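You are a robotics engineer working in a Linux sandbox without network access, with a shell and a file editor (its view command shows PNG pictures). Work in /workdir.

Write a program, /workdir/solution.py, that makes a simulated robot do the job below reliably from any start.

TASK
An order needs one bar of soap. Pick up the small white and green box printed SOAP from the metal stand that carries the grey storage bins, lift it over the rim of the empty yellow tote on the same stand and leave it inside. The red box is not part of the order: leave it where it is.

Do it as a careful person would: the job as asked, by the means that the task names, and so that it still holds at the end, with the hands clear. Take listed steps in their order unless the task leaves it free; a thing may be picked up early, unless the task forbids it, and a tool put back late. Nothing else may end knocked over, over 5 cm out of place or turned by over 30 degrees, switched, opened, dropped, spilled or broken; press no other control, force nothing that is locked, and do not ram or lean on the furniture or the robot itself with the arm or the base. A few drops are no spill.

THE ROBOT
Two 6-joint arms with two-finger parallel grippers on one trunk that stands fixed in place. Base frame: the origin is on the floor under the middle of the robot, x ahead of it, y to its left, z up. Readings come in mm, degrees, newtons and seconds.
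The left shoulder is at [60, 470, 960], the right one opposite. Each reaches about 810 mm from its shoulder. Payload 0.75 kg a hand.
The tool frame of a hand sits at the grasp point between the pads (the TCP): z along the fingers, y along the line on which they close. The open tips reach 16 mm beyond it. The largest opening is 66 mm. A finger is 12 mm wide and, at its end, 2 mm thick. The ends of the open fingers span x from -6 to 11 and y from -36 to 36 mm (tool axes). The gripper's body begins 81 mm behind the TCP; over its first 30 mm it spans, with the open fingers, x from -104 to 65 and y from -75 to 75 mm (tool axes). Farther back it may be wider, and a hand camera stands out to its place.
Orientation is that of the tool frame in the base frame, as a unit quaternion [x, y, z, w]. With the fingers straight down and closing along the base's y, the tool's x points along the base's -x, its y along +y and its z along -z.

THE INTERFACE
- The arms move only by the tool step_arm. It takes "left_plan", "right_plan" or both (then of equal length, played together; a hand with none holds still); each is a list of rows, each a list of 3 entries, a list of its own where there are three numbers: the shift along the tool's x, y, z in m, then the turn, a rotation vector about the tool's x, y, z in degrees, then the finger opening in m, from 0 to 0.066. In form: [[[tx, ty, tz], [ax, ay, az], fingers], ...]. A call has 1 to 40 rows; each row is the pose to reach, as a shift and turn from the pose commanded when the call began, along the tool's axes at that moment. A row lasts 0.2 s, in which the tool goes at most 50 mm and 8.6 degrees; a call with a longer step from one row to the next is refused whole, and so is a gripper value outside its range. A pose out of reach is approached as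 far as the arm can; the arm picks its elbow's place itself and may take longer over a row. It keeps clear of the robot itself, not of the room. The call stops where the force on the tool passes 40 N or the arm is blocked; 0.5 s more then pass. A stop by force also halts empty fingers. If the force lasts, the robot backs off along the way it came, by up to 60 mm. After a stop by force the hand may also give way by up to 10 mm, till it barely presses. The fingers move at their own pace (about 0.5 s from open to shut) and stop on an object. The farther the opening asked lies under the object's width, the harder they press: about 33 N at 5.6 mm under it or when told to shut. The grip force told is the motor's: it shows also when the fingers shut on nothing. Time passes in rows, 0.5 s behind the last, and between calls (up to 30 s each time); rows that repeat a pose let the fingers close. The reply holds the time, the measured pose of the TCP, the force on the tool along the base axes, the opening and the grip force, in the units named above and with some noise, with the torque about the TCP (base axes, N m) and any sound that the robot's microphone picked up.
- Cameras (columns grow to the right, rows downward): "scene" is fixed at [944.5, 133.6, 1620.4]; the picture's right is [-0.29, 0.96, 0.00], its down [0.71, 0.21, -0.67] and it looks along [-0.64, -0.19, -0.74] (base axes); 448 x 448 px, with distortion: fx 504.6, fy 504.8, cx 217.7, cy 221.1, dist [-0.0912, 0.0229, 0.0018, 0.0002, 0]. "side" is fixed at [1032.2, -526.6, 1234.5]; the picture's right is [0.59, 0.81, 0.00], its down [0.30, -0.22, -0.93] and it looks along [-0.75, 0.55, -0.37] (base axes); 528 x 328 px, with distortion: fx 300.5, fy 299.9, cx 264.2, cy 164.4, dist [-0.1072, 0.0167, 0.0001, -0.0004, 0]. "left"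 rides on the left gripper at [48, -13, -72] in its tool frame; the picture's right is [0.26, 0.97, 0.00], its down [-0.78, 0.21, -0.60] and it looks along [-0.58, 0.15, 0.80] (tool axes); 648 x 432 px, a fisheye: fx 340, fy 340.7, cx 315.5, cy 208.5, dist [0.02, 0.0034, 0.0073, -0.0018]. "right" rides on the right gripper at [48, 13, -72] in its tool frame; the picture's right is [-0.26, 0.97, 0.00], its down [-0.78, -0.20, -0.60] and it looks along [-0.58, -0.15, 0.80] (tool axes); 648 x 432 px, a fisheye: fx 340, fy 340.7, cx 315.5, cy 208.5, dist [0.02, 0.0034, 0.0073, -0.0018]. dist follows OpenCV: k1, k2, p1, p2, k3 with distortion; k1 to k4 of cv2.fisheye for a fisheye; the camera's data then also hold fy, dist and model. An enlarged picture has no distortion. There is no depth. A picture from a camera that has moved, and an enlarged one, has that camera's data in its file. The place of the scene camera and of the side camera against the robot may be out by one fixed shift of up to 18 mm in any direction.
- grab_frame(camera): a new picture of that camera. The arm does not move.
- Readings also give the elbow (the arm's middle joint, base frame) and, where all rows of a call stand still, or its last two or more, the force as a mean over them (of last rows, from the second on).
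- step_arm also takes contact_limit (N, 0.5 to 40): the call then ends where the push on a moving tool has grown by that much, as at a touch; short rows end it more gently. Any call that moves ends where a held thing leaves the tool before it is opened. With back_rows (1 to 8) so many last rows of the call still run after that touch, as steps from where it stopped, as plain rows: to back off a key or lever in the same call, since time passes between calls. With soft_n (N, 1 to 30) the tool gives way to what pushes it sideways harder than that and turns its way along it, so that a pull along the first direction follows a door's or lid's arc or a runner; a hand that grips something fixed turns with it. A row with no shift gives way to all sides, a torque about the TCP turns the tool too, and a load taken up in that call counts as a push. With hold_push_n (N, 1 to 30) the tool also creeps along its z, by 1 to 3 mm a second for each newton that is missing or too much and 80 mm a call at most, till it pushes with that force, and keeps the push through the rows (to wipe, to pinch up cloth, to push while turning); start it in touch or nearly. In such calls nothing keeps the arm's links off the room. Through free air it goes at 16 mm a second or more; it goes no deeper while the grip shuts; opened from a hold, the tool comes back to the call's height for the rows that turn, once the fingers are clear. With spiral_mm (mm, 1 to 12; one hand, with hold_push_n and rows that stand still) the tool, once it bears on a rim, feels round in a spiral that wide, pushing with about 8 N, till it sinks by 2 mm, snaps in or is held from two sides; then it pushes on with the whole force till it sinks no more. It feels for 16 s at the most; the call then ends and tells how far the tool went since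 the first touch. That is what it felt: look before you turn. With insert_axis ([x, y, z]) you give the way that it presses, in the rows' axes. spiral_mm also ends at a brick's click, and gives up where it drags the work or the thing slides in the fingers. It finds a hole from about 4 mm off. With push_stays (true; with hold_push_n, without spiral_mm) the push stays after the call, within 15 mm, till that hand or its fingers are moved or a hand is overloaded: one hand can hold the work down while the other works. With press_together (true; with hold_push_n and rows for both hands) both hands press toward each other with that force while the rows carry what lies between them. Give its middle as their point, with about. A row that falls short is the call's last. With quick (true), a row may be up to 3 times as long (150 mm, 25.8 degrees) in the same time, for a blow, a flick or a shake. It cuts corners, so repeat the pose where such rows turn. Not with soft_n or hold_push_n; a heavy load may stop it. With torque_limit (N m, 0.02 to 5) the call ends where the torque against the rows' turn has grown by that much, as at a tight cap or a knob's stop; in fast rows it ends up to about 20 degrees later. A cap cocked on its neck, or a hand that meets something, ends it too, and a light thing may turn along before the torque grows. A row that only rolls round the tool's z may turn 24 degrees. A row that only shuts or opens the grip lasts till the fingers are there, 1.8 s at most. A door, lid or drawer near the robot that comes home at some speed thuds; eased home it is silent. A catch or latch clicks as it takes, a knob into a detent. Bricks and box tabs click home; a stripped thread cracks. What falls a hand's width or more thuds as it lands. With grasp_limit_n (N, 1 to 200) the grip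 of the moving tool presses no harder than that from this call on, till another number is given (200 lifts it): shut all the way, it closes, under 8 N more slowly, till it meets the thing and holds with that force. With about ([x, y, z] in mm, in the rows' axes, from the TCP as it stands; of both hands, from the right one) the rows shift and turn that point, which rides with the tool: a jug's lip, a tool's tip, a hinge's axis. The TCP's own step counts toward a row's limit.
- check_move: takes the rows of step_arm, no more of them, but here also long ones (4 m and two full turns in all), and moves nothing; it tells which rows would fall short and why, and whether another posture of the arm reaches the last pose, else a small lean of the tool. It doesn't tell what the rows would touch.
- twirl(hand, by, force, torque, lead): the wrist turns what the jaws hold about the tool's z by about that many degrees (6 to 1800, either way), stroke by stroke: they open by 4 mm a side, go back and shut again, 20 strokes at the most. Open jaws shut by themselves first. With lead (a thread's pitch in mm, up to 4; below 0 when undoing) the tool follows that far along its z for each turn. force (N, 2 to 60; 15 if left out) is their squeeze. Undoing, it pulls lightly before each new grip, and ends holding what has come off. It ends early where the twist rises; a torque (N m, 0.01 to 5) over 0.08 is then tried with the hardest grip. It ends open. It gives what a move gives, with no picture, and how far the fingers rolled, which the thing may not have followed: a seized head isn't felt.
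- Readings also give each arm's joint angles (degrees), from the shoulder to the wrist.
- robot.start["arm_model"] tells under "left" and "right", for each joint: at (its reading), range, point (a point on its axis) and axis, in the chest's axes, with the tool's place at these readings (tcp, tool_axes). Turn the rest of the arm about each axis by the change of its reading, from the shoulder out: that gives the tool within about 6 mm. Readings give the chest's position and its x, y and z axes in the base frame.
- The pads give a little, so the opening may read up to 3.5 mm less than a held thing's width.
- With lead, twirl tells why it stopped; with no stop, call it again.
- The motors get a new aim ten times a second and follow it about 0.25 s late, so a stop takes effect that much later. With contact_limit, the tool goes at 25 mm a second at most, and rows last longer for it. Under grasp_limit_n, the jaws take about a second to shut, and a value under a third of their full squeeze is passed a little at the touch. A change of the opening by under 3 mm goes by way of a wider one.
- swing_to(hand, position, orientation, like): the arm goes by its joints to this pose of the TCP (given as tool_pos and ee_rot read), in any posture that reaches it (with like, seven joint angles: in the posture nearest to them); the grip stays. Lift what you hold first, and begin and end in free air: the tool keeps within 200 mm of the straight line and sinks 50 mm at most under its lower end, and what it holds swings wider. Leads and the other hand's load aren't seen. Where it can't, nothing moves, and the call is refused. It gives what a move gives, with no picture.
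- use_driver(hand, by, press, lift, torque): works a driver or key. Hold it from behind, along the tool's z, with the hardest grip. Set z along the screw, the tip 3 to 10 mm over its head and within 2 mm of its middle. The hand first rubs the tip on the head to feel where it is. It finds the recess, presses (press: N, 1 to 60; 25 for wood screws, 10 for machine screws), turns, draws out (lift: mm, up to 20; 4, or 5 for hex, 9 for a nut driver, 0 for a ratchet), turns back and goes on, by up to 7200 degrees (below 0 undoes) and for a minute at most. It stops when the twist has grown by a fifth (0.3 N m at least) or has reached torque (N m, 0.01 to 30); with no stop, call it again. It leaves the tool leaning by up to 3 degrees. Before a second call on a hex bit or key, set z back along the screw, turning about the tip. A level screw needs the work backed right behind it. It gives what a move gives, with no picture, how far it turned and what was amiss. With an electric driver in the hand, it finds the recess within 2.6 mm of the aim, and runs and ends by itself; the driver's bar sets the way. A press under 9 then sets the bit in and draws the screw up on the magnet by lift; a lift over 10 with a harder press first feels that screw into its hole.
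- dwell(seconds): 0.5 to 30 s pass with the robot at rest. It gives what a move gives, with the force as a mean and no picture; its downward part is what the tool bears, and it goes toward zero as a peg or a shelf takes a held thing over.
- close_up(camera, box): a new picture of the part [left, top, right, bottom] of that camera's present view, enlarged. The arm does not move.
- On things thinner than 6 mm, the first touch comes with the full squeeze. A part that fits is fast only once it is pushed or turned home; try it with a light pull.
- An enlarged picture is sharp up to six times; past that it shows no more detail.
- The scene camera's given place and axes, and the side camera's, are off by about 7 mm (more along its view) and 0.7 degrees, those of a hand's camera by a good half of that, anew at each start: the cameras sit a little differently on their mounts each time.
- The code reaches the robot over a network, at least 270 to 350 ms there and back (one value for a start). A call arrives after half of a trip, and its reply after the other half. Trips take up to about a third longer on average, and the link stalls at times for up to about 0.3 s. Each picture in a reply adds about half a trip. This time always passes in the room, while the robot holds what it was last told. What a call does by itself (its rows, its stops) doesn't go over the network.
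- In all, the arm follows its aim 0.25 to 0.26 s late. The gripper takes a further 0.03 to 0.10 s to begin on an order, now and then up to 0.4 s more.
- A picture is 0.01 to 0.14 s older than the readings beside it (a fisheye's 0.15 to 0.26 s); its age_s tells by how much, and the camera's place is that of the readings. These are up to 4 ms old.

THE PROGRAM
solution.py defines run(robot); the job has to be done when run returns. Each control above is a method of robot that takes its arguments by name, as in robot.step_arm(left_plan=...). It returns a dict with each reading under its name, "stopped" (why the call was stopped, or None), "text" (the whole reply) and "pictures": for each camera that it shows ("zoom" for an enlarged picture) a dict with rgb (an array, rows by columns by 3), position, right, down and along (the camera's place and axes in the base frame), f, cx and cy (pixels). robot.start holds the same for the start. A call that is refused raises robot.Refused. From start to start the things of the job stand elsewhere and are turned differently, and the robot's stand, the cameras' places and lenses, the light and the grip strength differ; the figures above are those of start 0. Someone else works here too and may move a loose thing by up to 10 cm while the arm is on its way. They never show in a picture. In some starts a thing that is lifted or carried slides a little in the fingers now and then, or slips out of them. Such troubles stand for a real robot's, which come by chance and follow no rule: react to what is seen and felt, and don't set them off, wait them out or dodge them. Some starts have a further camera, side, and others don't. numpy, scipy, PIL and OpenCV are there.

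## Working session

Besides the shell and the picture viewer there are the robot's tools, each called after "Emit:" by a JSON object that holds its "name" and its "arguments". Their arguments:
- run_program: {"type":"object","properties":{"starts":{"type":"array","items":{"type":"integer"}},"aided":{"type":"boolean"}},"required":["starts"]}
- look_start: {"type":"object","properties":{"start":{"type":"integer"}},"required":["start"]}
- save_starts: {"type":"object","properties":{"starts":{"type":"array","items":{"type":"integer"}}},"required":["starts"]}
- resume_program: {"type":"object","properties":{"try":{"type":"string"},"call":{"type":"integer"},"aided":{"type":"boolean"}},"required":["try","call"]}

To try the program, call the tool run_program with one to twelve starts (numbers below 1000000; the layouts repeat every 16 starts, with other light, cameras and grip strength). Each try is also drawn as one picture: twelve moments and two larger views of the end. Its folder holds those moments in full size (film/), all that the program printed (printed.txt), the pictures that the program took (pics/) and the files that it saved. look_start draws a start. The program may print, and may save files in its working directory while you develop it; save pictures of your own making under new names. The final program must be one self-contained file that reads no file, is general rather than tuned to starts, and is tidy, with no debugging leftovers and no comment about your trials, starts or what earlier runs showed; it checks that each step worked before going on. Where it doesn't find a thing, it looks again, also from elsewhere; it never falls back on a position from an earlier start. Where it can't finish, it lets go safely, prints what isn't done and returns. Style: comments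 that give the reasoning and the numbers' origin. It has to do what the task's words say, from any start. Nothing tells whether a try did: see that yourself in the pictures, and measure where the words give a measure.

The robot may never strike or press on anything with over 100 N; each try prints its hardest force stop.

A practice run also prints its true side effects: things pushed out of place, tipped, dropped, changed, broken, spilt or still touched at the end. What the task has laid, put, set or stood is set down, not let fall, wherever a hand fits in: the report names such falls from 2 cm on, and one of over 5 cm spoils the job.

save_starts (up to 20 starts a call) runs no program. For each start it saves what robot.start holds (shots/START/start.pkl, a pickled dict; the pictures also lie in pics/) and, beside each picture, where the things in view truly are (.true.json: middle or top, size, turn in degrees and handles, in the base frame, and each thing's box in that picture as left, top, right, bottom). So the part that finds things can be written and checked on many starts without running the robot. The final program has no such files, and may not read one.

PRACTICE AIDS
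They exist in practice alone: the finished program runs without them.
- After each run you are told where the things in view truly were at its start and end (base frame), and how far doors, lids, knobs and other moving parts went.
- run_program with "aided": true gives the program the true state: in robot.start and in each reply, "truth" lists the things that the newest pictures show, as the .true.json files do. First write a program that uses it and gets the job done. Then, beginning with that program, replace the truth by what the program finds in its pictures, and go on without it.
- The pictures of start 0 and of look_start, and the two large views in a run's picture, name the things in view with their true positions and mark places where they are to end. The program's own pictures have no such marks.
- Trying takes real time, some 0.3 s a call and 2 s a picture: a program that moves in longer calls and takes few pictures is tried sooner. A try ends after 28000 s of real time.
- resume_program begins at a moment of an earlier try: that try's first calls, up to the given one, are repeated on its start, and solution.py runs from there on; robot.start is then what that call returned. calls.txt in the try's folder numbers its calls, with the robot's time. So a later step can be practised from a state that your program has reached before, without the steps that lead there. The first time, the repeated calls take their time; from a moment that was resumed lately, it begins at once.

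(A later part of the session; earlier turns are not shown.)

```bash
cd /workdir; sed -n 1,560p solution.py
```

```text
"""Put the box of soap into the yellow tote.

The box and the tote are found by fitting their outlines to the pictures. The hand beside the
box grips it across its width and lifts it over the rim. There the other hand takes it by one
end, stands it on the tote's floor, and looks whether it is inside.

The arms' readings are off by more than the fingers clear the box, so each grip is steered by
that hand's own camera. Each step checks its result and raises Trouble if it did not work; the
job then goes on from what the hands hold and the cameras show.
"""
import itertools
from contextlib import suppress

import cv2
import numpy as np
from scipy.ndimage import gaussian_filter1d, map_coordinates, maximum_filter1d
from scipy.optimize import least_squares
from scipy.spatial.distance import cdist
from scipy.spatial.transform import Rotation

# Lengths are in mm, angles in degrees, places in the base frame unless said otherwise.

# The things' sizes, as measured on them.
SOAP = np.array([95.0, 60.0, 35.0])      # length, width, thickness: the box's own x, y, z
TOTE_HEIGHT = 218.0
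TOTE_RIM = np.array([121.0, 206.0])      # half sizes, outside, at the rim ...
TOTE_FOOT = np.array([90.0, 172.0])      # ... and at the foot
TOTE_CORNER = 28.0                       # radius of its corners
TOTE_WALL = 11.0                         # the rim is this wide
TOTE_FLOOR = 4.0                         # the floor is this thick

# The hands.
OPEN = 66.0                              # the largest opening
TIP = 16.0                               # the fingertips reach this far beyond the TCP
# A finger's outline as its hand's camera sees it (tool axes, y counted outward from the
# pad): down the flank next to the camera, along the tip, up the far flank.
FINGER = np.array([[[14.7, 14.6, -14.0], [8.6, 2.0, TIP]],
                   [[8.6, 0.0, TIP], [-1.2, 0.0, TIP]],
                   [[-1.2, 0.0, TIP], [-11.5, 2.6, -14.0]]])

# A fit counts from this share of its outline on: chance edges in clutter give up to a half.
SURE = 0.56
# Glare can wipe out a whole side, so less will do where a closer look is still to come.
LIKELY = 0.47

UP = np.array([0.0, 0.0, 1.0])
SIDEWAYS = np.array([0.0, 1.0, 0.0])


class Trouble(Exception):
    """A step did not work; the message says which."""


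# ---------------------------------------------------------------------------- geometry

def turn(vector):
    """The rotation matrix of a rotation vector."""
    return Rotation.from_rotvec(vector, degrees=True).as_matrix()


def turn_of(matrix):
    """The rotation vector of a rotation matrix."""
    return Rotation.from_matrix(matrix).as_rotvec(degrees=True)


def unit(vector):
    return vector / (np.linalg.norm(vector, axis=-1, keepdims=True) + 1e-12)


class Pose:
    """A place p and axes R (as columns), or a stack of them. pose @ points and pose @ pose
    carry those out of its frame."""

    def __init__(self, p, R=np.eye(3)):
        self.p, self.R = np.array(p, float), np.array(R, float)

    @staticmethod
    def stack(poses):
        return Pose([pose.p for pose in poses], [pose.R for pose in poses])

    def __getitem__(self, index):
        return Pose(self.p[index], self.R[index])

    def __matmul__(self, other):
        if isinstance(other, Pose):
            return Pose(self @ other.p, self.R @ other.R)
        return np.einsum("...ij,...j->...i", self.R, other) + self.p

    def inverse(self):
        return Pose(-self.p @ self.R, self.R.T)

    def shifted(self, shift):
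        return Pose(self.p + shift, self.R)

    def backed(self, distance, way=UP):
        """A tool pose drawn back along its fingers, or along this way (tool axes)."""
        return self.shifted(-distance * (self.R @ way))

    def turned(self, vector):
        return Pose(self.p, turn(vector) @ self.R)

    def apart(self, other):
        """Distance and angle to another pose."""
        cosine = ((self.R * other.R).sum((-1, -2)) - 1) / 2
        return np.linalg.norm(other.p - self.p, axis=-1), np.degrees(np.arccos(cosine.clip(-1, 1)))

    def way_to(self, other, step, angle):
        """Poses along the straight way to another, at most this far apart."""
        count = int(max(np.array(self.apart(other)) / (step, angle))) + 1
        shift, rotation = other.p - self.p, turn_of(other.R @ self.R.T)
        return [self.shifted(shift * k / count).turned(rotation * k / count)
                for k in range(1, count + 1)]


def tool_axes(fingers, closing):
    """The axes of a tool whose fingers point and close along these directions."""
    return np.array([np.cross(closing, fingers), closing, fingers], float).T


def nearest_axis(soap, direction=UP):
    """Which of the box's axes is nearest to a direction, and that axis pointing the same way."""
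    shares = direction @ soap.R
    index = np.abs(shares).argmax()
    return index, soap.R[:, index] * np.sign(shares[index])


def turn_between(a, b):
    """The shortest rotation vector that takes the direction a to b."""
    return unit(np.cross(a, b)) * np.degrees(np.arccos(np.clip(a @ b, -1, 1)))


def grid(*ranges):
    return np.array(list(itertools.product(*ranges)), float)


SOAP_HULL = grid((-0.5, 0, 0.5), (-0.5, 0, 0.5), (-0.5, 0.5)) * SOAP


def tote_wall_distance(points):
    """Level distance of points (tote's frame, origin under its middle) from the outer face
    of the sloping wall; negative inside."""
    share = np.clip(points[..., 2:] / TOTE_HEIGHT, 0, 1)
    beyond = np.abs(points[..., :2]) - (TOTE_FOOT + share * (TOTE_RIM - TOTE_FOOT)) + TOTE_CORNER
    return (np.linalg.norm(np.maximum(beyond, 0), axis=-1)
            + np.minimum(beyond.max(-1), 0) - TOTE_CORNER)


def finger_outline(opening):
    """The edges of both fingers (tool axes), each run with the finger on the same side."""
    one = FINGER + [0, opening / 2, 0]
    return np.concatenate([one, one[:, ::-1] * [1, -1, 1]])


# ---------------------------------------------------------------------------- pictures

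class View:
    """A picture with its camera. Colours are kept as logarithms of ratios, so that
    neither brightness nor a colour cast changes the step across an edge."""

    def __init__(self, picture):
        axes = np.array([picture["right"], picture["down"], picture["along"]]).T
        self.camera = Pose(picture["position"], Rotation.from_matrix(axes).as_matrix())
        self.focal = np.array([picture["f"], picture.get("fy", picture["f"])])
        self.centre = np.array([picture["cx"], picture["cy"]])
        self.fisheye = picture.get("model") == "fisheye"
        self.dist = np.array(picture.get("dist", np.zeros(5)), float)
        self.rgb = np.asarray(picture["rgb"])
        logs = np.log(cv2.GaussianBlur(self.rgb.astype(np.float32), (0, 0), 0.8) + 12)
        red, green, blue = np.moveaxis(logs, 2, 0)
        self.light = logs.mean(2)
        self.green = green - red
        self.yellow = np.minimum(red, green) - blue
        self.plain = np.percentile(self.yellow, 20)         # what grey reads under this light
        self.grey = np.median(self.green[self.yellow < self.plain + 0.15])
        self.free = np.ones(self.light.shape, np.float32)   # 0 where a finger hides the view

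    def project(self, points):
        x, y, z = np.moveaxis(self.camera.inverse() @ points, -1, 0)
        if self.fisheye:
            off_axis = np.hypot(x, y) + 1e-9
            angle = np.minimum(np.arctan2(off_axis, z), 1.5)
            scale = angle * np.polyval([*self.dist[::-1], 1], angle ** 2) / off_axis
            a, b = x * scale, y * scale
        else:
            k1, k2, p1, p2, k3 = self.dist
            a, b = (np.clip(c / np.maximum(z, 1), -1.3, 1.3) for c in (x, y))
            r2 = a * a + b * b
            gain = np.polyval([k3, k2, k1, 1], r2)
            a, b = (a * gain + 2 * p1 * a * b + p2 * (r2 + 2 * a * a),
                    b * gain + 2 * p2 * a * b + p1 * (r2 + 2 * b * b))
        return np.stack([a, b], -1) * self.focal + self.centre

    def rays(self, pixels):
        flat = ((np.asarray(pixels, float) - self.centre) / self.focal).reshape(-1, 1, 2)
        undo = cv2.fisheye.undistortPoints if self.fisheye else cv2.undistortPoints
        flat = undo(flat, np.eye(3), self.dist)[:, 0]
        return unit(np.c_[flat, np.ones(len(flat))]) @ self.camera.R.T

    @staticmethod
    def read(image, pixels):
        """The image's values at these pixels; 0 outside it."""
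        return map_coordinates(image, [pixels[..., 1], pixels[..., 0]], order=1)

    def silhouette(self, soap):
        """An image that is 1 where the box would show at this pose."""
        mask = np.zeros_like(self.free)
        corners = np.int32(self.project(soap @ SOAP_HULL))
        return cv2.fillConvexPoly(mask, cv2.convexHull(corners), 1)

    def hide_fingers(self, tool, opening):
        """Mark the wedges that the fingers cover, their flanks drawn on to the gripper."""
        for finger in np.split(finger_outline(opening), 2):
            near, far = sorted(finger[[0, 2]], key=lambda edge: -edge[:, 0].sum())
            flanks = [edge[np.argsort(-edge[:, 2])] for edge in (near, far)]
            near, far = (np.linspace(tip, tip + 2.6 * (root - tip), 8) for tip, root in flanks)
            wedge = np.int32(self.project(tool @ np.concatenate([near[::-1], far])))
            cv2.fillPoly(self.free, [wedge], 0)
            cv2.polylines(self.free, [wedge], True, 0, 9)


def cut_up(edges, length):
    """Cut edges into pieces of about this length, six points on each."""
    pieces = []
    for start, end in edges:
        count = max(1, round(np.linalg.norm(end - start) / length))
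        pieces += np.split(np.linspace(start, end, 6 * count + 2)[1:-1], count)
    return np.array(pieces)


def fit_edges(view, outline, spread, strength):
    """Fit a model's edges to a picture.

    outline(x, at) gives the pieces of edge that show at the parameters `at`, placed for the
    parameters x; spread says how far from 0 each parameter is likely to be. Across each piece
    the likely edges are listed by strength(pixels, normals). Many starting guesses then settle
    on the nearest of them, and the guess that explains most wins, so print and shadows do not
    trap the fit. Returns the parameters and the share of the visible outline that was found.
    """
    random = np.random.default_rng(0)
    spread = np.asarray(spread, float)
    best, share = np.zeros(len(spread)), 0.0
    for width, sharp in ((1.0, 2.5), (0.4, 1.5), (0.1, 1.0)):
        pixels = view.project(outline(best, best))
        along = unit(pixels[:, -1] - pixels[:, 0])
        normals = np.c_[-along[:, 1], along[:, 0]]
        slopes = np.stack([((view.project(outline(best + step, best)) - pixels).mean(1)
                            * normals).sum(1) for step in np.diag(spread) / 100], 1) * 100
        reach = np.clip(2.5 * width * np.linalg.norm(slopes, axis=1).max(), 6, 70)
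        offsets = np.arange(-reach, reach, 0.5)
        across = pixels[:, None] + offsets[:, None, None] * normals[:, None, None]
        free = view.read(view.free, across).min(2) > 0.99
        # Leave out what lies within 2.5 px of a finger or of the picture's border.
        free &= np.roll(free, 5, 1) & np.roll(free, -5, 1)
        profile = strength(across)
        peaks = (profile > np.roll(profile, 1, 1)) & (profile >= np.roll(profile, -1, 1)) & free
        peaks[:, [0, -1]] = False
        strongest = np.argsort(-profile * peaks, 1)[:, :12]
        places = offsets[strongest]
        weights = np.take_along_axis(profile * peaks, strongest, 1).clip(0)
        weights = weights / (weights + 1)

        # Guesses are counted in spreads from `best`; `home` is where the parameters are 0.
        home = -best / spread
        guesses = random.normal(size=(400 if width > 0.2 else 40, len(spread))) * width
        guesses[0] = 0
        for blur in np.geomspace(max(2.5, reach / 8), sharp, 10):
            miss = places - (guesses @ slopes.T)[..., None]
            pull = weights * np.exp(-0.5 * (miss / blur) ** 2)
            nearest = pull.argmax(2)[..., None]
            miss, pull = (np.take_along_axis(a, nearest, 2)[..., 0] for a in (miss, pull))
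            stiffness = np.einsum("gs,si,sj->gij", pull, slopes, slopes) / blur ** 2
            force = (pull * miss) @ slopes / blur ** 2 + (home - guesses)
            guesses += np.linalg.solve(stiffness + np.eye(len(spread)), force[..., None])[..., 0]
        winner = np.argmax(pull.sum(1) - 0.15 * ((guesses - home) ** 2).sum(1))
        best = best + guesses[winner] * spread
        visible = free[:, len(offsets) // 2].sum()
        share = pull[winner].sum() / max(visible, len(pixels) / 2)
    return best, share


def step_across(view, image, across):
    """How fast an image changes across each piece of edge, per pixel, as a mean along it."""
    return 2 * gaussian_filter1d(view.read(image, across).mean(2), 1.2, axis=1, order=1)


def fit_fingers(view, tool, opening):
    """Where a hand's camera really sits, judged by the fingers that it sees: the pose that
    corrects the given one (camera's axes), and the share of the fingers' outline found."""
    pieces = tool @ cut_up(finger_outline(opening), 6)

    def correction(x):
        return Pose(x[:3], turn(x[3:]))

    def outline(x, at):
        return view.camera @ correction(x).inverse() @ view.camera.inverse() @ pieces

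    def dark_inside(across):
        # The fingers are the darkest thing about, which rules out the edges of things behind them.
        light = view.read(view.light, across).mean(2)
        inside = np.roll(light, 8, 1) - np.median(light[:, 0])
        return step_across(view, view.light, across) / 0.04 * np.exp(-(inside.clip(0) / 0.5) ** 2)

    x, share = fit_edges(view, outline, [4, 4, 4, 0.4, 0.4, 0.4], dark_inside)   # as specified
    return correction(x), share


def soap_edges(soap, eye):
    """The edges of the faces that turn toward the eye (box's frame)."""
    eye = soap.inverse() @ eye
    edges = {}
    for axis, side in itertools.product(range(3), (-1, 1)):
        middle = np.eye(3)[axis] * side * SOAP / 2
        if unit(eye - middle)[axis] * side > 0.06:     # a face seen edge-on shows no far edge
            a, b = np.delete(np.diag(SOAP / 2), axis, 0)
            for centre, half in ((a, b), (-a, b), (b, a), (-b, a)):
                edges[tuple(middle + centre)] = (middle + centre - half, middle + centre + half)
    return list(edges.values())


def fit_soap(view, guess, shift, angle):
    """Fit the box near a guess, good to about this shift and these angles (base axes).
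    Returns its pose and the share of its outline that was found."""
    def placed(x):
        return guess.shifted(x[:3]).turned(x[3:])

    def outline(x, at):
        return placed(x) @ cut_up(soap_edges(placed(at), view.camera.p), 15)

    def contrast(across):
        # In glare the box is as light as the stand, in shade as grey: either step counts.
        return np.hypot(step_across(view, view.light, across) / 0.02,
                        step_across(view, view.green, across) / 0.006)

    x, share = fit_edges(view, outline, np.r_[np.ones(3) * shift, np.ones(3) * angle], contrast)
    return placed(x), share


def greenest_near(view, guess, reach):
    """Slide the box's silhouette over the picture by up to this many mm. Returns the pose at
    which it is greenest against its surroundings, and by how much."""
    inside = view.silhouette(guess)
    around = cv2.dilate(inside, np.ones((25, 25))) - inside
    if not inside.any():
        return guess, 0.0
    # Yellow and red things count for little, or the grey beside them would seem green.
    green = np.clip(view.green - view.grey, -0.02, 0.12) * view.free
    distance = np.linalg.norm(guess.p - view.camera.p)
    steps = np.linspace(-reach, reach, 2 * (reach // 2) + 1) / distance * view.focal[0]
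    shifts = grid(steps, steps)
    inner, outer = (view.read(green, pixels[::len(pixels) // 300 + 1] + shifts[:, None]).mean(1)
                    for pixels in (np.argwhere(mask.T) for mask in (inside, around)))
    best = np.argmax(inner - outer)
    ray = view.rays(view.project(guess.p) + shifts[best])[0]
    return Pose(view.camera.p + distance * ray, guess.R), inner[best] - outer[best]


def seek_soap(view, guess, shift, angle):
    """As fit_soap, but also from the greenest place nearby. For views of the whole box."""
    guesses = guess, greenest_near(view, guess, 40)[0]
    return max((fit_soap(view, pose, shift, angle) for pose in guesses), key=lambda fit: fit[1])


def green_spots(view, height):
    """Places at this height that are greener than all round them over about the box's size,
    with their contrast, best first. Nothing else on the stand is green."""
    cell = 5.0
    x, y = np.meshgrid(np.arange(200, 900, cell), np.arange(-900, 900, cell), indexing="ij")
    places = np.stack([x, y, np.full_like(x, height)], -1)
    pixels = view.project(places)
    free = view.read(view.free, pixels) > 0.99
    green = view.read(view.green, pixels)
    # Red and yellow things would make the grey beside them seem green, so they are left out.
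    yellow = view.read(view.yellow, pixels)
    grey = free & (green > np.median(green[free]) - 0.06) & (yellow < np.median(yellow[free]) + 0.2)
    grey = np.float32(grey)

    def mean(size):
        total = cv2.GaussianBlur(grey, (0, 0), size / cell)
        return cv2.GaussianBlur(green * grey, (0, 0), size / cell) / np.maximum(total, 1e-3), total

    (inner, seen), (outer, _) = mean(22), mean(70)
    contrast = (inner - outer) * seen
    peaks = (contrast == cv2.dilate(contrast, np.ones((21, 21)))) & (contrast > 0.006)
    return sorted(zip(places[peaks], contrast[peaks]), key=lambda spot: -spot[1])


def find_resting_soap(view, place, stand):
    """The box near this place on a surface of this height, on whichever face it rests."""
    fits = []
    # Glare can leave only one side of it green, so a second round starts from the first's middle.
    for _ in range(2):
        ray = place - view.camera.p
        for upright, yaw in itertools.product((2, 1, 0), range(0, 180, 20)):
            middle = view.camera.p + ray * (stand + SOAP[upright] / 2 - view.camera.p[2]) / ray[2]
            guess = Pose(middle, turn(yaw * UP) @ np.roll(np.eye(3), upright + 1, 1))
            fits.append(fit_soap(view, guess, 12, [2.5, 2.5, 8]))
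        soap, share = max(fits, key=lambda fit: fit[1])
        place = soap.p
    return soap, share


def fit_rim(view, guess, shift, yaw, tilt=0.01):
    """Fit the tote (origin under its middle) by both edges of its rim. The guess is good to
    about this shift and yaw, the camera's axes to about this tilt. Returns the pose and the
    share of the rim that was found."""
    edges = []
    for inset in (0, TOTE_WALL):
        corners = [np.r_[(TOTE_RIM - TOTE_CORNER) * signs, TOTE_HEIGHT]
                   for signs in ((1, 1), (-1, 1), (-1, -1), (1, -1))]
        for a, b in zip(corners, np.roll(corners, -1, 0)):
            outward = np.cross(unit(b - a), UP) * (TOTE_CORNER - inset)
            edges.append((a + outward, b + outward))
    pieces = cut_up(edges, 30)

    def placed(x):
        return guess.shifted(x[:3]).turned(x[3] * UP)

    def outline(x, at):
        return (placed(x) @ pieces - view.camera.p) @ turn(x[4:]) + view.camera.p

    def contrast(across):
        # Only an edge with yellow on one side of it or the other can be the rim's.
        yellow = maximum_filter1d(view.read(view.yellow, across).mean(2), 21) - view.plain
        return np.clip(yellow / 0.15 - 1, 0, 1) * np.hypot(
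            step_across(view, view.light, across) / 0.03,
            step_across(view, view.yellow, across) / 0.02)

    x, share = fit_edges(view, outline, np.r_[np.ones(3) * shift, yaw, [tilt] * 3], contrast)
    return placed(x), share


def find_tote(view):
    """The tote as the largest yellow patch of a view, with no guess; None if it isn't there."""
    patch = np.uint8((view.yellow - view.plain > 0.33) & (view.green > -0.3))
    patch = cv2.morphologyEx(patch, cv2.MORPH_OPEN, np.ones((7, 7)))     # drops fence posts
    patch = cv2.morphologyEx(patch, cv2.MORPH_CLOSE, np.ones((13, 13)))  # bridges a glaring rim
    borders, _ = cv2.findContours(patch, cv2.RETR_EXTERNAL, cv2.CHAIN_APPROX_NONE)
    border = max(borders, key=cv2.contourArea, default=None)
    if border is None or cv2.contourArea(border) < 2000:
        return None
    rays = view.rays(border[::len(border) // 120 + 1, 0])
    heights = np.linspace(0, TOTE_HEIGHT, 12)

    def misses(x):
        # A ray along the outline just grazes the tote: its least distance from the wall is 0.
        into = Pose(x[:3], turn(x[3] * UP)).inverse()
        eye, ray = into @ view.camera.p, rays @ into.R.T
        run = (heights - eye[2]) / np.minimum(ray[:, 2:], -0.02)
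        return tote_wall_distance(eye + run[..., None] * ray[:, None]).min(1)

    # The patch's angular size gives a first distance: its outline is some 190 mm from its middle.
    middle = unit(rays.mean(0))
    place = view.camera.p + middle * 190 / np.linalg.norm(rays - middle, axis=1).mean()
    guesses = [np.r_[place - UP * TOTE_HEIGHT / 2, yaw] for yaw in (0, 60, 120)]
    fit = min((least_squares(misses, x, bounds=(x - 200, x + 200), loss="soft_l1", f_scale=3,
                             max_nfev=60) for x in guesses), key=lambda fit: fit.cost)
    if np.median(np.abs(fit.fun)) > 8:
        return None
    return Pose(fit.x[:3], turn(((fit.x[3] + 90) % 180 - 90) * UP))


# ---------------------------------------------------------------------------- the arms

# Points on the hand's hull (tool axes): the open fingers, the gripper's body with its
# cameras as the one block that is specified, and the wrist behind it.
FINGER_HULL = np.concatenate([grid((-6, 11), (-36, 36), (TIP,)),
                              grid((-12, 15), (-48, 48), (-14,)),
                              grid((-18, 20), (-62, 62), (-48,))])
BODY_HULL = np.concatenate([grid(np.linspace(-104, 65, 6), np.linspace(-75, 75, 5), (-81, -111)),
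                            grid((-70, -20, 35), (-35, 35), (-145,)),
                            grid((-35, 35), (-35, 35), (-180, -215))])
HAND_HULL = np.concatenate([FINGER_HULL, BODY_HULL])
FOREARM_RADIUS = 35.0
CAMERA = np.array([48.0, 0.0, -72.0])    # the hand camera's place (tool axes), roughly
DOWNWARD = tool_axes(-UP, [0, 1, 0])     # fingers straight down, the camera toward the robot


class Arm:
    """One arm with its hand and camera."""

    def __init__(self, robot, side):
        self.robot, self.side = robot, side
        start = robot.start
        model = start["arm_model"][side]
        chest = Pose(start["chest position"], np.transpose(start["chest axes"]))
        self.shoulder, elbow, wrist = chest @ np.array(model["point"])[[1, 3, 5]]
        self.upper = np.linalg.norm(elbow - self.shoulder)
        self.fore = np.linalg.norm(wrist - elbow)
        self.hand = np.linalg.norm(chest @ np.array(model["tcp"]) - wrist)
        self.tilt = np.eye(3)            # turns the read axes into the true ones, as far as seen
        self.mount = Pose(np.zeros(3))   # the same for the camera on its mount
        self.calibrated = False          # whether that has been seen
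        self.grip = OPEN                 # the opening asked for
        self.held = None                 # the box's pose in the tool's frame while it is held
        self.take(start)
        self.aim = self.read             # the pose last commanded, from which rows count

    def take(self, reply):
        """Keep this arm's readings from a reply."""
        self.read = Pose(reply[self.side + "_tool_pos"],
                         Rotation.from_quat(reply[self.side + "_ee_rot"]).as_matrix())
        self.opening = reply[self.side + "_opening"]

    @property
    def pose(self):
        return Pose(self.read.p, self.tilt @ self.read.R)

    def level_by(self, soap):
        """Learn how the hand truly leans from its sight of the box, which rests level.
        Returns the box's pose put right likewise."""
        in_hand = self.pose.inverse() @ soap
        self.tilt = turn(turn_between(nearest_axis(soap)[1], UP)) @ self.tilt
        return self.pose @ in_hand

    def posture(self, poses):
        """For a stack of tool poses: the elbow's places, the wrist's two rolls, and the strain,
        which is 0 in an easy posture and 1 just short of a joint's limit or of full stretch."""
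        fingers = poses.R[..., 2]
        out = poses.p - self.hand * fingers - self.shoulder
        reach = np.linalg.norm(out, axis=-1)
        ahead = unit(out * [1, 1, 0])
        aside = np.cross(UP, ahead)
        rise = np.arcsin(out[..., 2] / reach) + np.arccos(np.clip(
            (self.upper ** 2 + reach ** 2 - self.fore ** 2) / (2 * self.upper * reach), -1, 1))
        elbow = self.upper * (np.cos(rise)[..., None] * ahead + np.sin(rise)[..., None] * UP)
        forearm = unit(out - elbow)
        hinge = unit(np.cross(forearm, fingers))

        def angle(a, b, about):
            return np.degrees(np.arctan2((np.cross(a, b) * about).sum(-1), (a * b).sum(-1)))

        bend = angle(forearm, fingers, hinge)
        rolls = np.stack([angle(aside, hinge, forearm), angle(hinge, poses.R[..., 1], fingers)], -1)
        # The joints' ranges: the upper arm sinks to 9 degrees over level, the wrist bends by 126
        # and rolls by 175. A nearly straight wrist would have to spin to follow a path.
        strain = np.max([(reach - (self.upper + self.fore - 72)) / 60, (300 - reach) / 80,
                         (27 - np.degrees(rise)) / 15, (bend - 100) / 20, (45 - bend) / 30,
                         (np.abs(rolls).max(-1) - 100) / 65, np.zeros_like(reach)], 0)
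        return elbow + self.shoulder, rolls, strain

    def step(self, aims):
        """Command these poses, a row each. Returns why the arm was stopped, or None."""
        for first in range(0, len(aims), 40):
            batch = aims[first:first + 40]
            rows = [[(move.p / 1000).tolist(), turn_of(move.R).tolist(), self.grip / 1000]
                    for move in (self.aim.inverse() @ aim for aim in batch)]
            reply = self.robot.step_arm(**{self.side + "_plan": rows})
            self.take(reply)
            self.aim = self.read if reply["stopped"] else batch[-1]
            # Fingers that have lost the box close far past its least width.
            if self.held is not None and self.opening < SOAP.min() - 12:
                self.held = None
                raise Trouble("the soap slipped out of the %s hand" % self.side)
            if reply["stopped"]:
                return reply["stopped"]
        return None

    def move(self, goal, turning=True):
        """Command the way that is still missing to a goal. Friction in the joints makes the
        hand stop short after a change of direction, so this never overshoots by much."""
```

```bash
cd /workdir; sed -n 560,1140p solution.py
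```

```text
        hand stop short after a change of direction, so this never overshoots by much."""
        aim = self.aim.shifted(goal.p - self.read.p)
        if turning:
            aim = aim.turned(turn_of(self.tilt.T @ goal.R @ self.read.R.T))
        # A row may go 50 mm and 8.6 degrees; with the box in hand it goes gently.
        step, angle = (35, 7) if self.held is None else (22, 5)
        return self.step(self.aim.way_to(aim, step, angle))

    def reach(self, goal, within=10):
        """Go to a goal through free air, and make up for what friction leaves over."""
        last_stop = np.inf
        for _ in range(5):
            stopped = self.move(goal)
            distance, angle = self.pose.apart(goal)
            if distance < within and angle < 3:
                return
            # In a stretched arm, friction alone can read as 40 N and stop a move. Only an
            # obstacle stops it again at the same place.
            if stopped:
                if distance > last_stop - 5:
                    raise Trouble("something is in the %s arm's way" % self.side)
                last_stop = distance
        if distance > within + 15:
            raise Trouble("the %s arm falls %.0f mm short" % (self.side, distance))

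        self.grip = opening
        self.step([self.aim] * 3)        # the fingers need about 0.5 s

    def close_on(self, soap, width):
        """Grip the box, which is this wide between the pads; they give by up to 3.5 mm."""
        self.set_grip(0)
        if not width - 6 < self.opening < width + 4:
            raise Trouble("the %s hand did not close on the soap" % self.side)
        # The pads square it and centre it between them.
        held = self.pose.inverse() @ soap
        self.held = held.shifted([0, -held.p[1], 0]).turned(
            turn_between(nearest_axis(held, SIDEWAYS)[1], SIDEWAYS))

    def look(self):
        """A new picture from this hand, its camera put where it truly is."""
        view = View(self.robot.grab_frame(camera=self.side)["pictures"][self.side])
        if not self.calibrated and self.grip == OPEN:
            mount, share = fit_fingers(view, self.read, self.opening)
            if share > SURE + 0.12:      # a wrong mount would spoil every grip, so ask for more
                self.mount, self.calibrated = mount, True
        view.camera = self.pose @ self.read.inverse() @ view.camera @ self.mount
        view.hide_fingers(self.pose, self.opening)
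        return view


# ---------------------------------------------------------------------------- the job

GRIP_DEPTH = 26.0                        # the tips go this far down the box's 35 mm sides
# A hand nears the box along this way (tool axes). It slants by 20 degrees from the fingers
# toward the camera's line of sight, which keeps the whole box in view.
SLANT = np.array([-0.34, 0, 0.94])
FLOOR_PLACES = grid(range(-30, 31, 5), range(-120, 121, 15), (TOTE_FLOOR,))   # tote's frame


def approach(grip, height):
    """The tool's pose at this height on its way down to a grip."""
    return grip.backed(height / -(grip.R @ SLANT)[..., 2:], SLANT)


class Job:
    """The steps of the job, with what has been learned of the scene so far."""

    def __init__(self, robot):
        self.robot = robot
        self.arms = [Arm(robot, "left"), Arm(robot, "right")]
        self.fixed = [name for name in ("scene", "side") if name in robot.start["pictures"]]
        self.tote = None                 # its origin lies on the stand, under its middle
        self.watch = None                # a fixed camera, and the tote as that camera has it
        self.taken_from = None           # where the box lay, once it has been picked up
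        self.crossed = False             # whether it has been carried over the rim since

    @property
    def stand(self):
        return self.tote.p[2]

    @property
    def rim(self):
        return self.stand + TOTE_HEIGHT

    @property
    def bins(self):
        """The x beyond which the storage bins may stand: their front is 335 mm behind the
        tote's middle."""
        return self.tote.p[0] + 310

    @property
    def holder(self):
        return next((arm for arm in self.arms if arm.held is not None), None)

    def fixed_view(self, name):
        return View(self.robot.grab_frame(camera=name)["pictures"][name])

    def nearest_arm(self, place):
        return min(self.arms, key=lambda arm: np.linalg.norm(place - arm.shoulder))

    def other(self, arm):
        return self.arms[arm is self.arms[0]]

    # ------------------------------------------------------------------ room to move

    def clearance(self, arm, poses):
        """The least gap that the hand, its load and the forearm keep to the tote and the bins,
        and the gripper's body to the things on the stand. For a stack of poses."""
        into = self.tote.inverse()
        poses_in = into @ poses

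        def gaps(points):
            """How far points are from the wall's outer face and from its inner face."""
            outer, over = tote_wall_distance(points), points[..., 2] - TOTE_HEIGHT
            return [np.where(np.minimum(gap, over) > 0, np.hypot(gap, over), np.maximum(gap, over))
                    for gap in (outer, -outer - TOTE_WALL)]

        load = np.zeros((0, 3)) if arm.held is None else arm.held @ SOAP_HULL
        outside, inside = gaps(poses_in[:, None] @ np.concatenate([HAND_HULL, load]))
        # All of the hand has to be on the same side of the wall.
        hand = np.maximum(outside.min(1), inside.min(1))
        forearm = np.linspace(poses.backed(arm.hand).p, arm.posture(poses)[0], 24, axis=1)
        forearm = np.maximum(*gaps(into @ forearm)).min(1) - FOREARM_RADIUS
        body = (poses_in[:, None] @ BODY_HULL)[..., 2].min(1) - SOAP[2]
        ahead = self.bins - (poses[:, None] @ HAND_HULL)[..., 0].max(1)
        return np.min([hand, forearm, body, ahead], 0)

    def passable(self, arm, *poses, margin=20):
        """Whether the arm can follow straight ways through these poses, clear of the tote."""
        way = Pose.stack([poses[0]] + [pose for a, b in zip(poses, poses[1:])
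                                       for pose in a.way_to(b, 20, 6)])
        _, rolls, strain = arm.posture(way)
        room = self.clearance(arm, way)
        # A way may begin in a tight spot as long as it gets no tighter. A jump in the wrist's
        # rolls means that it would have to flip over.
        return (strain.max() <= max(1, strain[0] + 0.05) and room.min() >= min(margin, room[0] - 3)
                and np.abs(np.diff(rolls, axis=0)).max() < 30)

    def route(self, arm, goal, margin=20):
        """Waypoints to a goal: straight, or else up, across above the rim and down."""
        start = arm.pose
        high = max(self.rim + 80, start.p[2], goal.p[2])
        over_start, over_goal = (pose.shifted((high - pose.p[2]) * UP) for pose in (start, goal))
        # Drawn in toward the shoulder, a stretched arm can rise further.
        drawn_in = over_start.shifted(unit((arm.shoulder - start.p) * [1, 1, 0]) * 60)
        for way in ([goal], [over_start, goal], [drawn_in, goal], [over_goal, goal],
                    [over_start, over_goal, goal], [drawn_in, over_goal, goal]):
            if self.passable(arm, start, *way, margin=margin):
                return way
        return None

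    def travel(self, arm, goals, costs):
        """Go to the cheapest of these goals, well clear of the tote, that there is a route to."""
        strain = arm.posture(goals)[2]
        fit = (strain < 1) & (self.clearance(arm, goals) > 35)
        for index in sorted(np.flatnonzero(fit), key=lambda i: costs[i] + strain[i])[:60]:
            way = self.route(arm, goals[index], 30)
            if way:
                for pose in way:
                    arm.reach(pose)
                return
        raise Trouble("the %s arm has no clear way" % arm.side)

    def look_at(self, arm, place, distance, heading=0, marks=None):
        """Bring a hand's camera to see a place from about this distance and compass heading,
        with the fingers well above the rim, and take a picture. As many of the marks as can
        be are to show through the tote's opening."""
        options = grid(range(-90, 91, 15), (-15, 0, 15, 30), (0, 50, 100, 170), (28, 15))
        axes = np.array([turn((heading + yaw) * UP) @ turn([0, -pitch, 0]) @ DOWNWARD
                         for yaw, pitch, _, _ in options])
        # The camera sees just past the fingertips at 28 degrees off the fingers, and nearer
        # to the picture's top at 15.
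        off = np.radians(options[:, 3])
        sights = CAMERA + (distance + options[:, 2:3]) * np.c_[-np.sin(off), 0 * off, np.cos(off)]
        goals = Pose(place - Pose(np.zeros(3), axes) @ sights, axes)
        # Each departure from the view that is asked for costs about 1, a low hand far more.
        costs = np.abs(options - [0, 0, 0, 28]) @ [1 / 60, 1 / 40, 1 / 100, 1 / 8]
        costs += 9 * (goals.p[:, 2] < self.rim + 40)
        if marks is not None:
            eyes = (goals @ CAMERA)[:, None]
            costs += 12 * (1 - self.within_walls(eyes, marks - eyes, TOTE_HEIGHT, 10).mean(1))
        self.travel(arm, goals, costs)
        return arm.look()

    def within_walls(self, eye, rays, height, margin):
        """Which rays from an eye run this far inside the tote's walls at this height."""
        run = (self.stand + height - eye[..., 2:]) / np.minimum(rays[..., 2:], -0.01)
        return tote_wall_distance(self.tote.inverse() @ (eye + run * rays)) < -TOTE_WALL - margin

    def parked(self, arm):
        """Whether a hand is about where park takes it."""
        ahead, aside, _ = arm.pose.p - arm.shoulder
        return ahead < 370 and abs(aside) < 130 and arm.pose.p[2] > self.rim + 60

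    def park(self, arm):
        """Take a hand out of the other's way: high up, in front of its own shoulder."""
        if self.parked(arm):
            return
        options = grid((260, 340), (-100, 0), (100, 160), range(-180, 180, 30), (0, 25, 50))
        goals = Pose.stack([
            Pose([arm.shoulder[0] + ahead, arm.shoulder[1] + aside * np.sign(arm.shoulder[1]),
                  self.rim + up], turn([0, -pitch, 0]) @ turn(roll * UP) @ DOWNWARD)
            for ahead, aside, up, roll, pitch in options])
        self.travel(arm, goals, np.abs(options[:, 3]) / 90 + options[:, 4] / 60)

    def withdraw(self, arm):
        """Open an empty hand and draw it straight back from whatever is between its fingers."""
        arm.set_grip(OPEN)
        # The fingers reach 28 mm onto the box, so less than 30 would not free them.
        for back in [arm.pose.backed(distance) for distance in (75, 50, 30)]:
            if not self.parked(arm) and self.passable(arm, arm.pose, back, margin=8):
                arm.reach(back)
                return

    # ------------------------------------------------------------------ finding things

    def find_tote(self):
        """Find the tote roughly from afar, then closely with the hand on its side."""
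        for source in self.fixed + self.arms:
            view = self.fixed_view(source) if source in self.fixed else source.look()
            rough = find_tote(view)
            if rough is None:
                continue
            seen, share = fit_rim(view, rough, 15, 4)
            self.watch = (source, seen) if source in self.fixed and share > SURE else None
            # A fixed camera is true to under a degree, a hand's to some millimetres: the fit
            # takes the yaw from the one and the distances from the other.
            self.tote, shift, yaw = (seen, 12, 0.5) if self.watch else (rough, 20, 4)
            arm = self.nearest_arm(self.tote.p)
            for heading in (0, -35 * np.sign(arm.shoulder[1])):
                view = self.look_at(arm, self.tote @ [0, 0, TOTE_HEIGHT], 340, heading)
                tote, share = fit_rim(view, self.tote, shift, yaw, 3)
                if share > SURE:
                    self.tote = tote
                    return
        raise Trouble("the tote was not found")

    def follow_tote(self):
        """Whether someone has moved the tote; if so, its pose is brought up to date. A fixed
        camera's own error drops out of the difference between two of its pictures."""
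        if self.watch is None:
            return False
        name, before = self.watch
        view = self.fixed_view(name)
        seen, share = fit_rim(view, before, [4, 4, 1], 4)
        if share < SURE:
            # Either an arm hides it, or it stands elsewhere, up to 100 mm away.
            fits = [fit_rim(view, before.shifted([x, y, 0]).turned(yaw * UP), [20, 20, 1], 4)
                    for x, y, yaw in grid((-65, 0, 65), (-65, 0, 65), (-15, 0, 15))]
            seen, best = max(fits, key=lambda fit: fit[1])
            if best < max(share, 0.4) + 0.1:     # another place has to fit clearly better
                return False
        distance, angle = before.apart(seen)
        if distance < 4 and angle < 1.5:
            return False
        self.tote = self.tote.shifted(seen.p - before.p).turned(turn_of(seen.R @ before.R.T))
        self.watch = name, seen
        return True

    def green_places(self, view):
        """The two likeliest places for the box in a view. The stand is free up to the rails
        that carry the bins, which begin 190 mm behind the tote's middle."""
        return [(place, contrast) for place, contrast in green_spots(view, self.stand + 25)
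                if place[0] < self.tote.p[0] + 190][:2]

    def find_soap(self):
        """Find the box on the stand. Returns the arm that looks at it and the box's pose."""
        spots = [spot for name in self.fixed for spot in self.green_places(self.fixed_view(name))]
        places = [place for place, _ in sorted(spots, key=lambda spot: -spot[1])]
        # Should the fixed cameras miss it, the hands search the stand on both sides of the tote.
        places += [self.tote @ [0, y, 25] for y in (-320, -240, 320, -520, 520)]
        for place in places:
            arm = self.nearest_arm(place)
            try:
                self.park(self.other(arm))
                view = self.look_at(arm, place, 340)
            except Trouble:
                continue
            for spot, _ in self.green_places(view):
                soap, share = find_resting_soap(view, spot, self.stand)
                # The red box has nearly the same size, so the colour counts too: the soap is
                # 1 to 3 % greener than the stand.
                if share > LIKELY and greenest_near(view, soap, 0)[1] > 0.005:
                    return arm, arm.level_by(soap)
        raise Trouble("the soap was not found")

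    def soap_in_tote(self):
        """Look down into the tote for something that is pale, and greener than its plastic."""
        arm = self.nearest_arm(self.tote.p)
        self.park(self.other(arm))
        marks = self.tote @ grid((-65, 0, 65), (-140, 0, 140), (30,))
< truncated lines 293-303 >
...w.plain, view.light))
            patch = np.zeros(view.free.shape, np.uint8)
            # The medians are those of the plastic, which fills most of the view.
            patch[rows, columns] = ((green > np.median(green) + 0.05)
                                    & (yellow < np.median(yellow) * 0.6)
                                    & (light > np.median(light) - 0.2))
            areas = cv2.connectedComponentsWithStats(patch)[2][1:, cv2.CC_STAT_AREA]
            # At 400 mm a pixel covers 1.4 square mm: this is half of the box's smallest face.
            if areas.max(initial=0) > 750:
                return True
        return False

    def see_resting(self, arm, soap, fit, shift, angle):
        """Fit the resting box anew, from where the hand is now."""
        seen, share = fit(arm.look(), soap, shift, angle)
        if share < SURE:
            raise Trouble("the soap is no longer where it was")
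        return arm.level_by(seen)

    # ------------------------------------------------------------------ picking up

    def plan_pick(self, arm, soap):
        """The best grip on the resting box (the tool's pose in the box's frame) and the route
        to above it."""
        upright, up = nearest_axis(soap)
        up = soap.R.T @ up
        across = np.eye(3)[1 if upright == 2 else 2]
        options = grid((1, -1), range(-40, 41, 5), (-10, -5, 0, 5, 10))
        grips = []
        for sign, pitch, roll in options:
            closing = sign * across
            along = np.cross(closing, up)
            axes = turn(roll * along) @ turn(-pitch * closing) @ tool_axes(-up, closing)
            # The fingertips (their middle is at x 3.7) hold it halfway along, so that it hangs
            # even. A rolled hand is centred on the top face, where the fingers have to get past.
            tips = SOAP[upright] / 2 * up - GRIP_DEPTH * turn(roll * along) @ up
            grips.append(Pose(tips - axes @ [3.7, 0, TIP], axes))
        # Leaning by 20 degrees lengthens the reach and leaves one end free for the other hand.
        # Rolling away from the tote is for when there is no room without.
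        _, pitch, roll = options.T
        costs = abs(abs(pitch) - 20) / 10 + (pitch < 0) / 2 + abs(roll) / 3
        goals = soap @ Pose.stack(grips)
        hovers = approach(goals, 90)
        room = np.minimum(self.clearance(arm, goals), self.clearance(arm, hovers))
        strain = np.maximum(arm.posture(goals)[2], arm.posture(hovers)[2])
        # 25 mm of room covers the errors in where the box and the tote are seen.
        costs += strain + np.clip(25 - room, 0, None) / 8 + arm.pose.apart(goals)[1] / 120
        for index in np.argsort(costs):
            if room[index] > 8 and strain[index] < 1:
                way = self.route(arm, hovers[index], margin=8)
                if way:
                    return grips[index], way
        raise Trouble("no grip on the soap is within reach")

    def pick(self, arm, soap):
        """Grip the box where it rests."""
        self.follow_tote()
        grip, way = self.plan_pick(arm, soap)
        for pose in way:
            arm.reach(pose)
        soap = self.see_resting(arm, soap, seek_soap, 7, 3)
        if self.clearance(arm, (soap @ grip)[None])[0] < -5:
            raise Trouble("the soap lies too near the tote for this grip")
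        # The fingers clear the box by only 3 mm a side, so the camera steers them to just over
        # its top. The hand only ever sinks: turning back would first cross the joints' friction.
        # Near the box it stops turning, as the wrist's friction makes a turn jolt the tips.
        for over in (34, 22, 15, 10, 7, 5, 4, 4, 3, 3):
            arm.move(approach(soap @ grip, GRIP_DEPTH + over), turning=over > 20)
            soap = self.see_resting(arm, soap, fit_soap, 3, 2)
            off = (soap @ grip).p - arm.pose.p
            if -off[2] < GRIP_DEPTH + 9 and abs(off @ arm.pose.R[:, 1]) < 1.5:
                break
        # First just past the top edge: should a finger land on it, the soft arm presses little.
        for height in (GRIP_DEPTH - 12, 0):
            arm.move(approach(soap @ grip, height), turning=False)
            if arm.pose.p[2] - (soap @ grip).p[2] > height + 8:
                raise Trouble("the fingers did not get down beside the soap")
        arm.close_on(soap, np.abs(grip.R[:, 1]).round() @ SOAP)
        self.taken_from, self.crossed = soap.p, False

    # ------------------------------------------------------------------ handing over

    def plan_handover(self, giver, taker):
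        """Where to hand the box over: the giver's route and the taker's grip (box's frame)."""
        # The taker closes on the thickness, which leaves 15 mm of play, at the end that is
        # farther from the giver's wrist. Held there, the box hangs far below the hand.
        end = -np.sign((giver.held.inverse() @ [0, 0, -giver.hand])[0])
        from_middle = SOAP[0] / 2 - 12   # this keeps its tips short of the giver's fingers
        grips = [Pose([end * from_middle, 0, 0], tool_axes([-end, 0, 0], [0, 0, sign]))
                 for sign in (1, -1)]
        # The box goes up until it is higher than the rim, and only then across. On the way up it
        # backs off from the flaring wall, and a stretched arm draws in toward its shoulder.
        start = giver.pose
        away = np.sign(start.p[1] - self.tote.p[1])
        tops = [start.shifted([-back, away * aside, max(0, self.rim + 85 - start.p[2])])
                for back, aside in grid((0, 40, 80), (0, 15, 30, 50, 75))]
        tops = [top for top in tops if self.passable(giver, start, top, margin=25)]
        inward = -90 * np.sign(taker.shoulder[1])
        options = grid(range(-60, 61, 15), (30, 45, 60, 75), range(0, 360, 15))
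        axes = [turn((inward + yaw) * UP) @ turn([0, -pitch, 0]) @ turn(roll * UP) @ DOWNWARD
                for yaw, pitch, roll in options]
        # The box's middle goes over the opening, from where the taker has a short way down.
        spots = grid((-45, -20, 10), range(-130, 131, 26), (TOTE_HEIGHT + 80, TOTE_HEIGHT + 110))
        takes = Pose(np.repeat(self.tote @ spots, len(axes), 0), np.tile(axes, (len(spots), 1, 1)))
        takes = takes.backed(from_middle)
        readies = takes.backed(110, SLANT)
        plans = []
        for grip in grips:
            if cdist(grip @ HAND_HULL, giver.held.inverse() @ BODY_HULL).min() < 20:
                continue
            gives = takes @ (giver.held @ grip).inverse()
            strains = np.array([taker.posture(takes)[2], taker.posture(readies)[2],
                                giver.posture(gives)[2], giver.posture(gives.backed(75))[2]])
            # Easy postures count most; then little turning, and a spot that is central and low.
            costs = (strains.mean(0) + strains.max(0)
                     + (start.apart(gives)[1] + taker.pose.apart(takes)[1]) / 150
                     + np.repeat(np.abs(spots[:, 0]), len(axes)) / 100
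                     + (takes.p[:, 2] - self.rim) / 200)
            plans += [(costs[i], gives[i], takes[i], grip) for i in np.argsort(costs)[:150]
                      if strains[:, i].max() < 0.9]
        for _, give, take, grip in sorted(plans, key=lambda plan: plan[0]):
            if min(self.clearance(giver, give[None]), self.clearance(taker, take[None])) < 30:
                continue
            if not self.passable(taker, taker.pose, take.backed(110, SLANT), take):
                continue
            for top in tops:
                if self.passable(giver, top, give, margin=25):
                    return [top, give], grip
        raise Trouble("there is no place to hand the soap over")

    def hand_over(self, giver, taker):
        """Lift the box over the rim and pass it to the other hand."""
        self.follow_tote()
        (top, give), grip = self.plan_handover(giver, taker)
        taker.reach((give @ giver.held @ grip).backed(110, SLANT))
        giver.reach(top)
        self.crossed = True
        giver.tilt = np.eye(3)           # the lean seen at the stand does not hold up here
        giver.reach(give)
        # The errors of both arms add up, and the box may have slid in the giver's fingers, so
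        # the taker's camera steers it.
        soap = giver.pose @ giver.held
        for distance, fit, spread in ((80, seek_soap, 6), (45, seek_soap, 4), (0, fit_soap, 3)):
            soap, share = fit(taker.look(), soap, spread, spread)
            if share < (LIKELY if distance > 60 else SURE):
                raise Trouble("the soap is not seen in the other hand")
            taker.reach((soap @ grip).backed(distance, SLANT), within=6)
        taker.close_on(soap, SOAP[2])
        giver.held = None
        self.withdraw(giver)

    # ------------------------------------------------------------------ setting down

    def plan_set_down(self, arm, places):
        """The route to above the best of these places (tote's frame) and the tool's pose with
        the box resting there; None if none can be reached."""
        held, places = arm.held, self.tote @ places
        # The box's face that looks most away from the hand is to go down.
        plumb = turn(turn_between(nearest_axis(held)[1], UP))
        # A lean lengthens the reach; the box would tip over its width only beyond 32 degrees.
        options = grid(range(-180, 180, 15), (0, 5, 10, 15))
        axes = np.array([self.tote.R @ turn(yaw * UP) @ turn([0, -lean, 0]) @ DOWNWARD @ plumb
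                         for yaw, lean in options])
        feet = (axes @ (held @ SOAP_HULL).T)[:, 2].min(1)
        offsets = (axes @ held.p) * [1, 1, 0] + feet[:, None] * UP
        goals = Pose(np.concatenate(places[:, None] - offsets), np.tile(axes, (len(places), 1, 1)))
        room, strain = self.clearance(arm, goals), arm.posture(goals)[2]
        # Room counts most, as even the best place leaves the gripper under 30 mm a side.
        costs = (np.tile(options[:, 1], len(places)) / 8 + strain - np.minimum(room, 30) / 3
                 + arm.pose.apart(goals)[1] / 150)
        for index in [i for i in np.argsort(costs) if room[i] > 10 and strain[i] < 0.95][:200]:
            goal = goals[index]
            # From here the gripper's body sinks past the rim, along the fingers.
            above = goal.backed(self.rim + 45 - (goal @ BODY_HULL)[:, 2].min())
            way = self.passable(arm, above, goal, margin=10) and self.route(arm, above, 15)
            if way:
                return way, goal
        return None

    def set_down(self, arm, places):
        """Rest the box on one of these places (tote's frame) and let go."""
        self.park(self.other(arm))
        self.follow_tote()
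        plan = self.plan_set_down(arm, places)
        if plan is None:
            raise Trouble("the %s hand cannot reach the place for the soap" % arm.side)
        way, goal = plan
        self.crossed = True
        for pose in way:
            arm.reach(pose, within=6)
        if self.follow_tote():
            raise Trouble("the tote has been moved")
        # The box may have slid down in the fingers on the way, and would then bear sooner.
        expected = arm.pose @ arm.held
        seen, share = fit_soap(arm.look(), expected, 5, 4)
        if share > SURE:
            sunk = (expected @ SOAP_HULL)[:, 2].min() - (seen @ SOAP_HULL)[:, 2].min()
            goal = goal.shifted(sunk * UP)
        self.lower(arm, goal)
        arm.held = None
        self.withdraw(arm)

    @staticmethod
    def lower(arm, goal):
        """Lower the box until it bears, which has to be within 30 mm of the goal's height: that
        allows for the errors of the reading, of the floor's height and of the grip."""
        arm.move(goal.backed(35))
        # The joints' friction hides a light touch in the force, but the height shows it: the
        # hand stops following. The arm gives 1 mm to the newton, so two 6 mm steps press gently.
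        heights = []
        for _ in range(20):
            if arm.step([arm.aim.backed(-6)]):
                heights = []             # a stop takes back the push, so the count begins anew
            heights.append(arm.read.p[2] - goal.p[2])
            if len(heights) > 2 and heights[-3] - heights[-1] < 4 and heights[-1] < 30:
                return
            # Too low for the floor, or stuck on something higher.
            if heights[-1] < -30 or (len(heights) > 5 and heights[-6] - heights[-1] < 8):
                break
        raise Trouble("the soap did not come to rest at the expected height")

    # ------------------------------------------------------------------ the whole

    def attempt(self):
        """Carry the job on from the state that it is in."""
        if self.holder is None:
            self.find_tote()
            if self.crossed and self.soap_in_tote():
                return
            self.pick(*self.find_soap())
        # The arm beside the soap seldom reaches the tote's floor, and only a box that hangs
        # by its end keeps the wide gripper up where the tote is widest.
        arm = self.holder
        if nearest_axis(arm.held)[0] != 0 or self.plan_set_down(arm, FLOOR_PLACES) is None:
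            self.hand_over(arm, self.other(arm))
        self.set_down(self.holder, FLOOR_PLACES)
        if not self.soap_in_tote():
            raise Trouble("the soap is not seen in the tote")

    def regroup(self):
        """After a mishap, get the empty hands out of whatever they were near."""
        for arm in self.arms:
            with suppress(Trouble, self.robot.Refused):
                arm.step([arm.aim])      # a fresh reading tells whether it still holds the box
        for arm in self.arms:
            if arm.held is None and self.tote is not None:
                with suppress(Trouble, self.robot.Refused):
                    self.withdraw(arm)
                    arm.tilt = np.eye(3)
                    self.park(arm)

    def put_back(self):
        """Rest the box on the stand where it lay, or as far from the tote on its other side."""
        x, y, _ = self.tote.inverse() @ self.taken_from
        self.set_down(self.holder, grid((x, x - 40), (y, -y), (0,)))


def run(robot):
    """Do the job; where it cannot be done, put the box back on the stand and say so."""
    job = Job(robot)
    # Mishaps come by chance and one may follow another, hence several attempts.
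    for _ in range(8):
        try:
            job.attempt()
            print("The soap is in the tote.")
            return
        except (Trouble, robot.Refused) as trouble:
            print("Setback:", trouble)
            job.regroup()
    if job.holder is not None:
        with suppress(Trouble, robot.Refused):
            job.put_back()
        job.regroup()
    print("Not done: the soap is not seen in the tote.")
    if job.holder is not None:
        print("It is still held, as there is no safe place to let go of it.")
```

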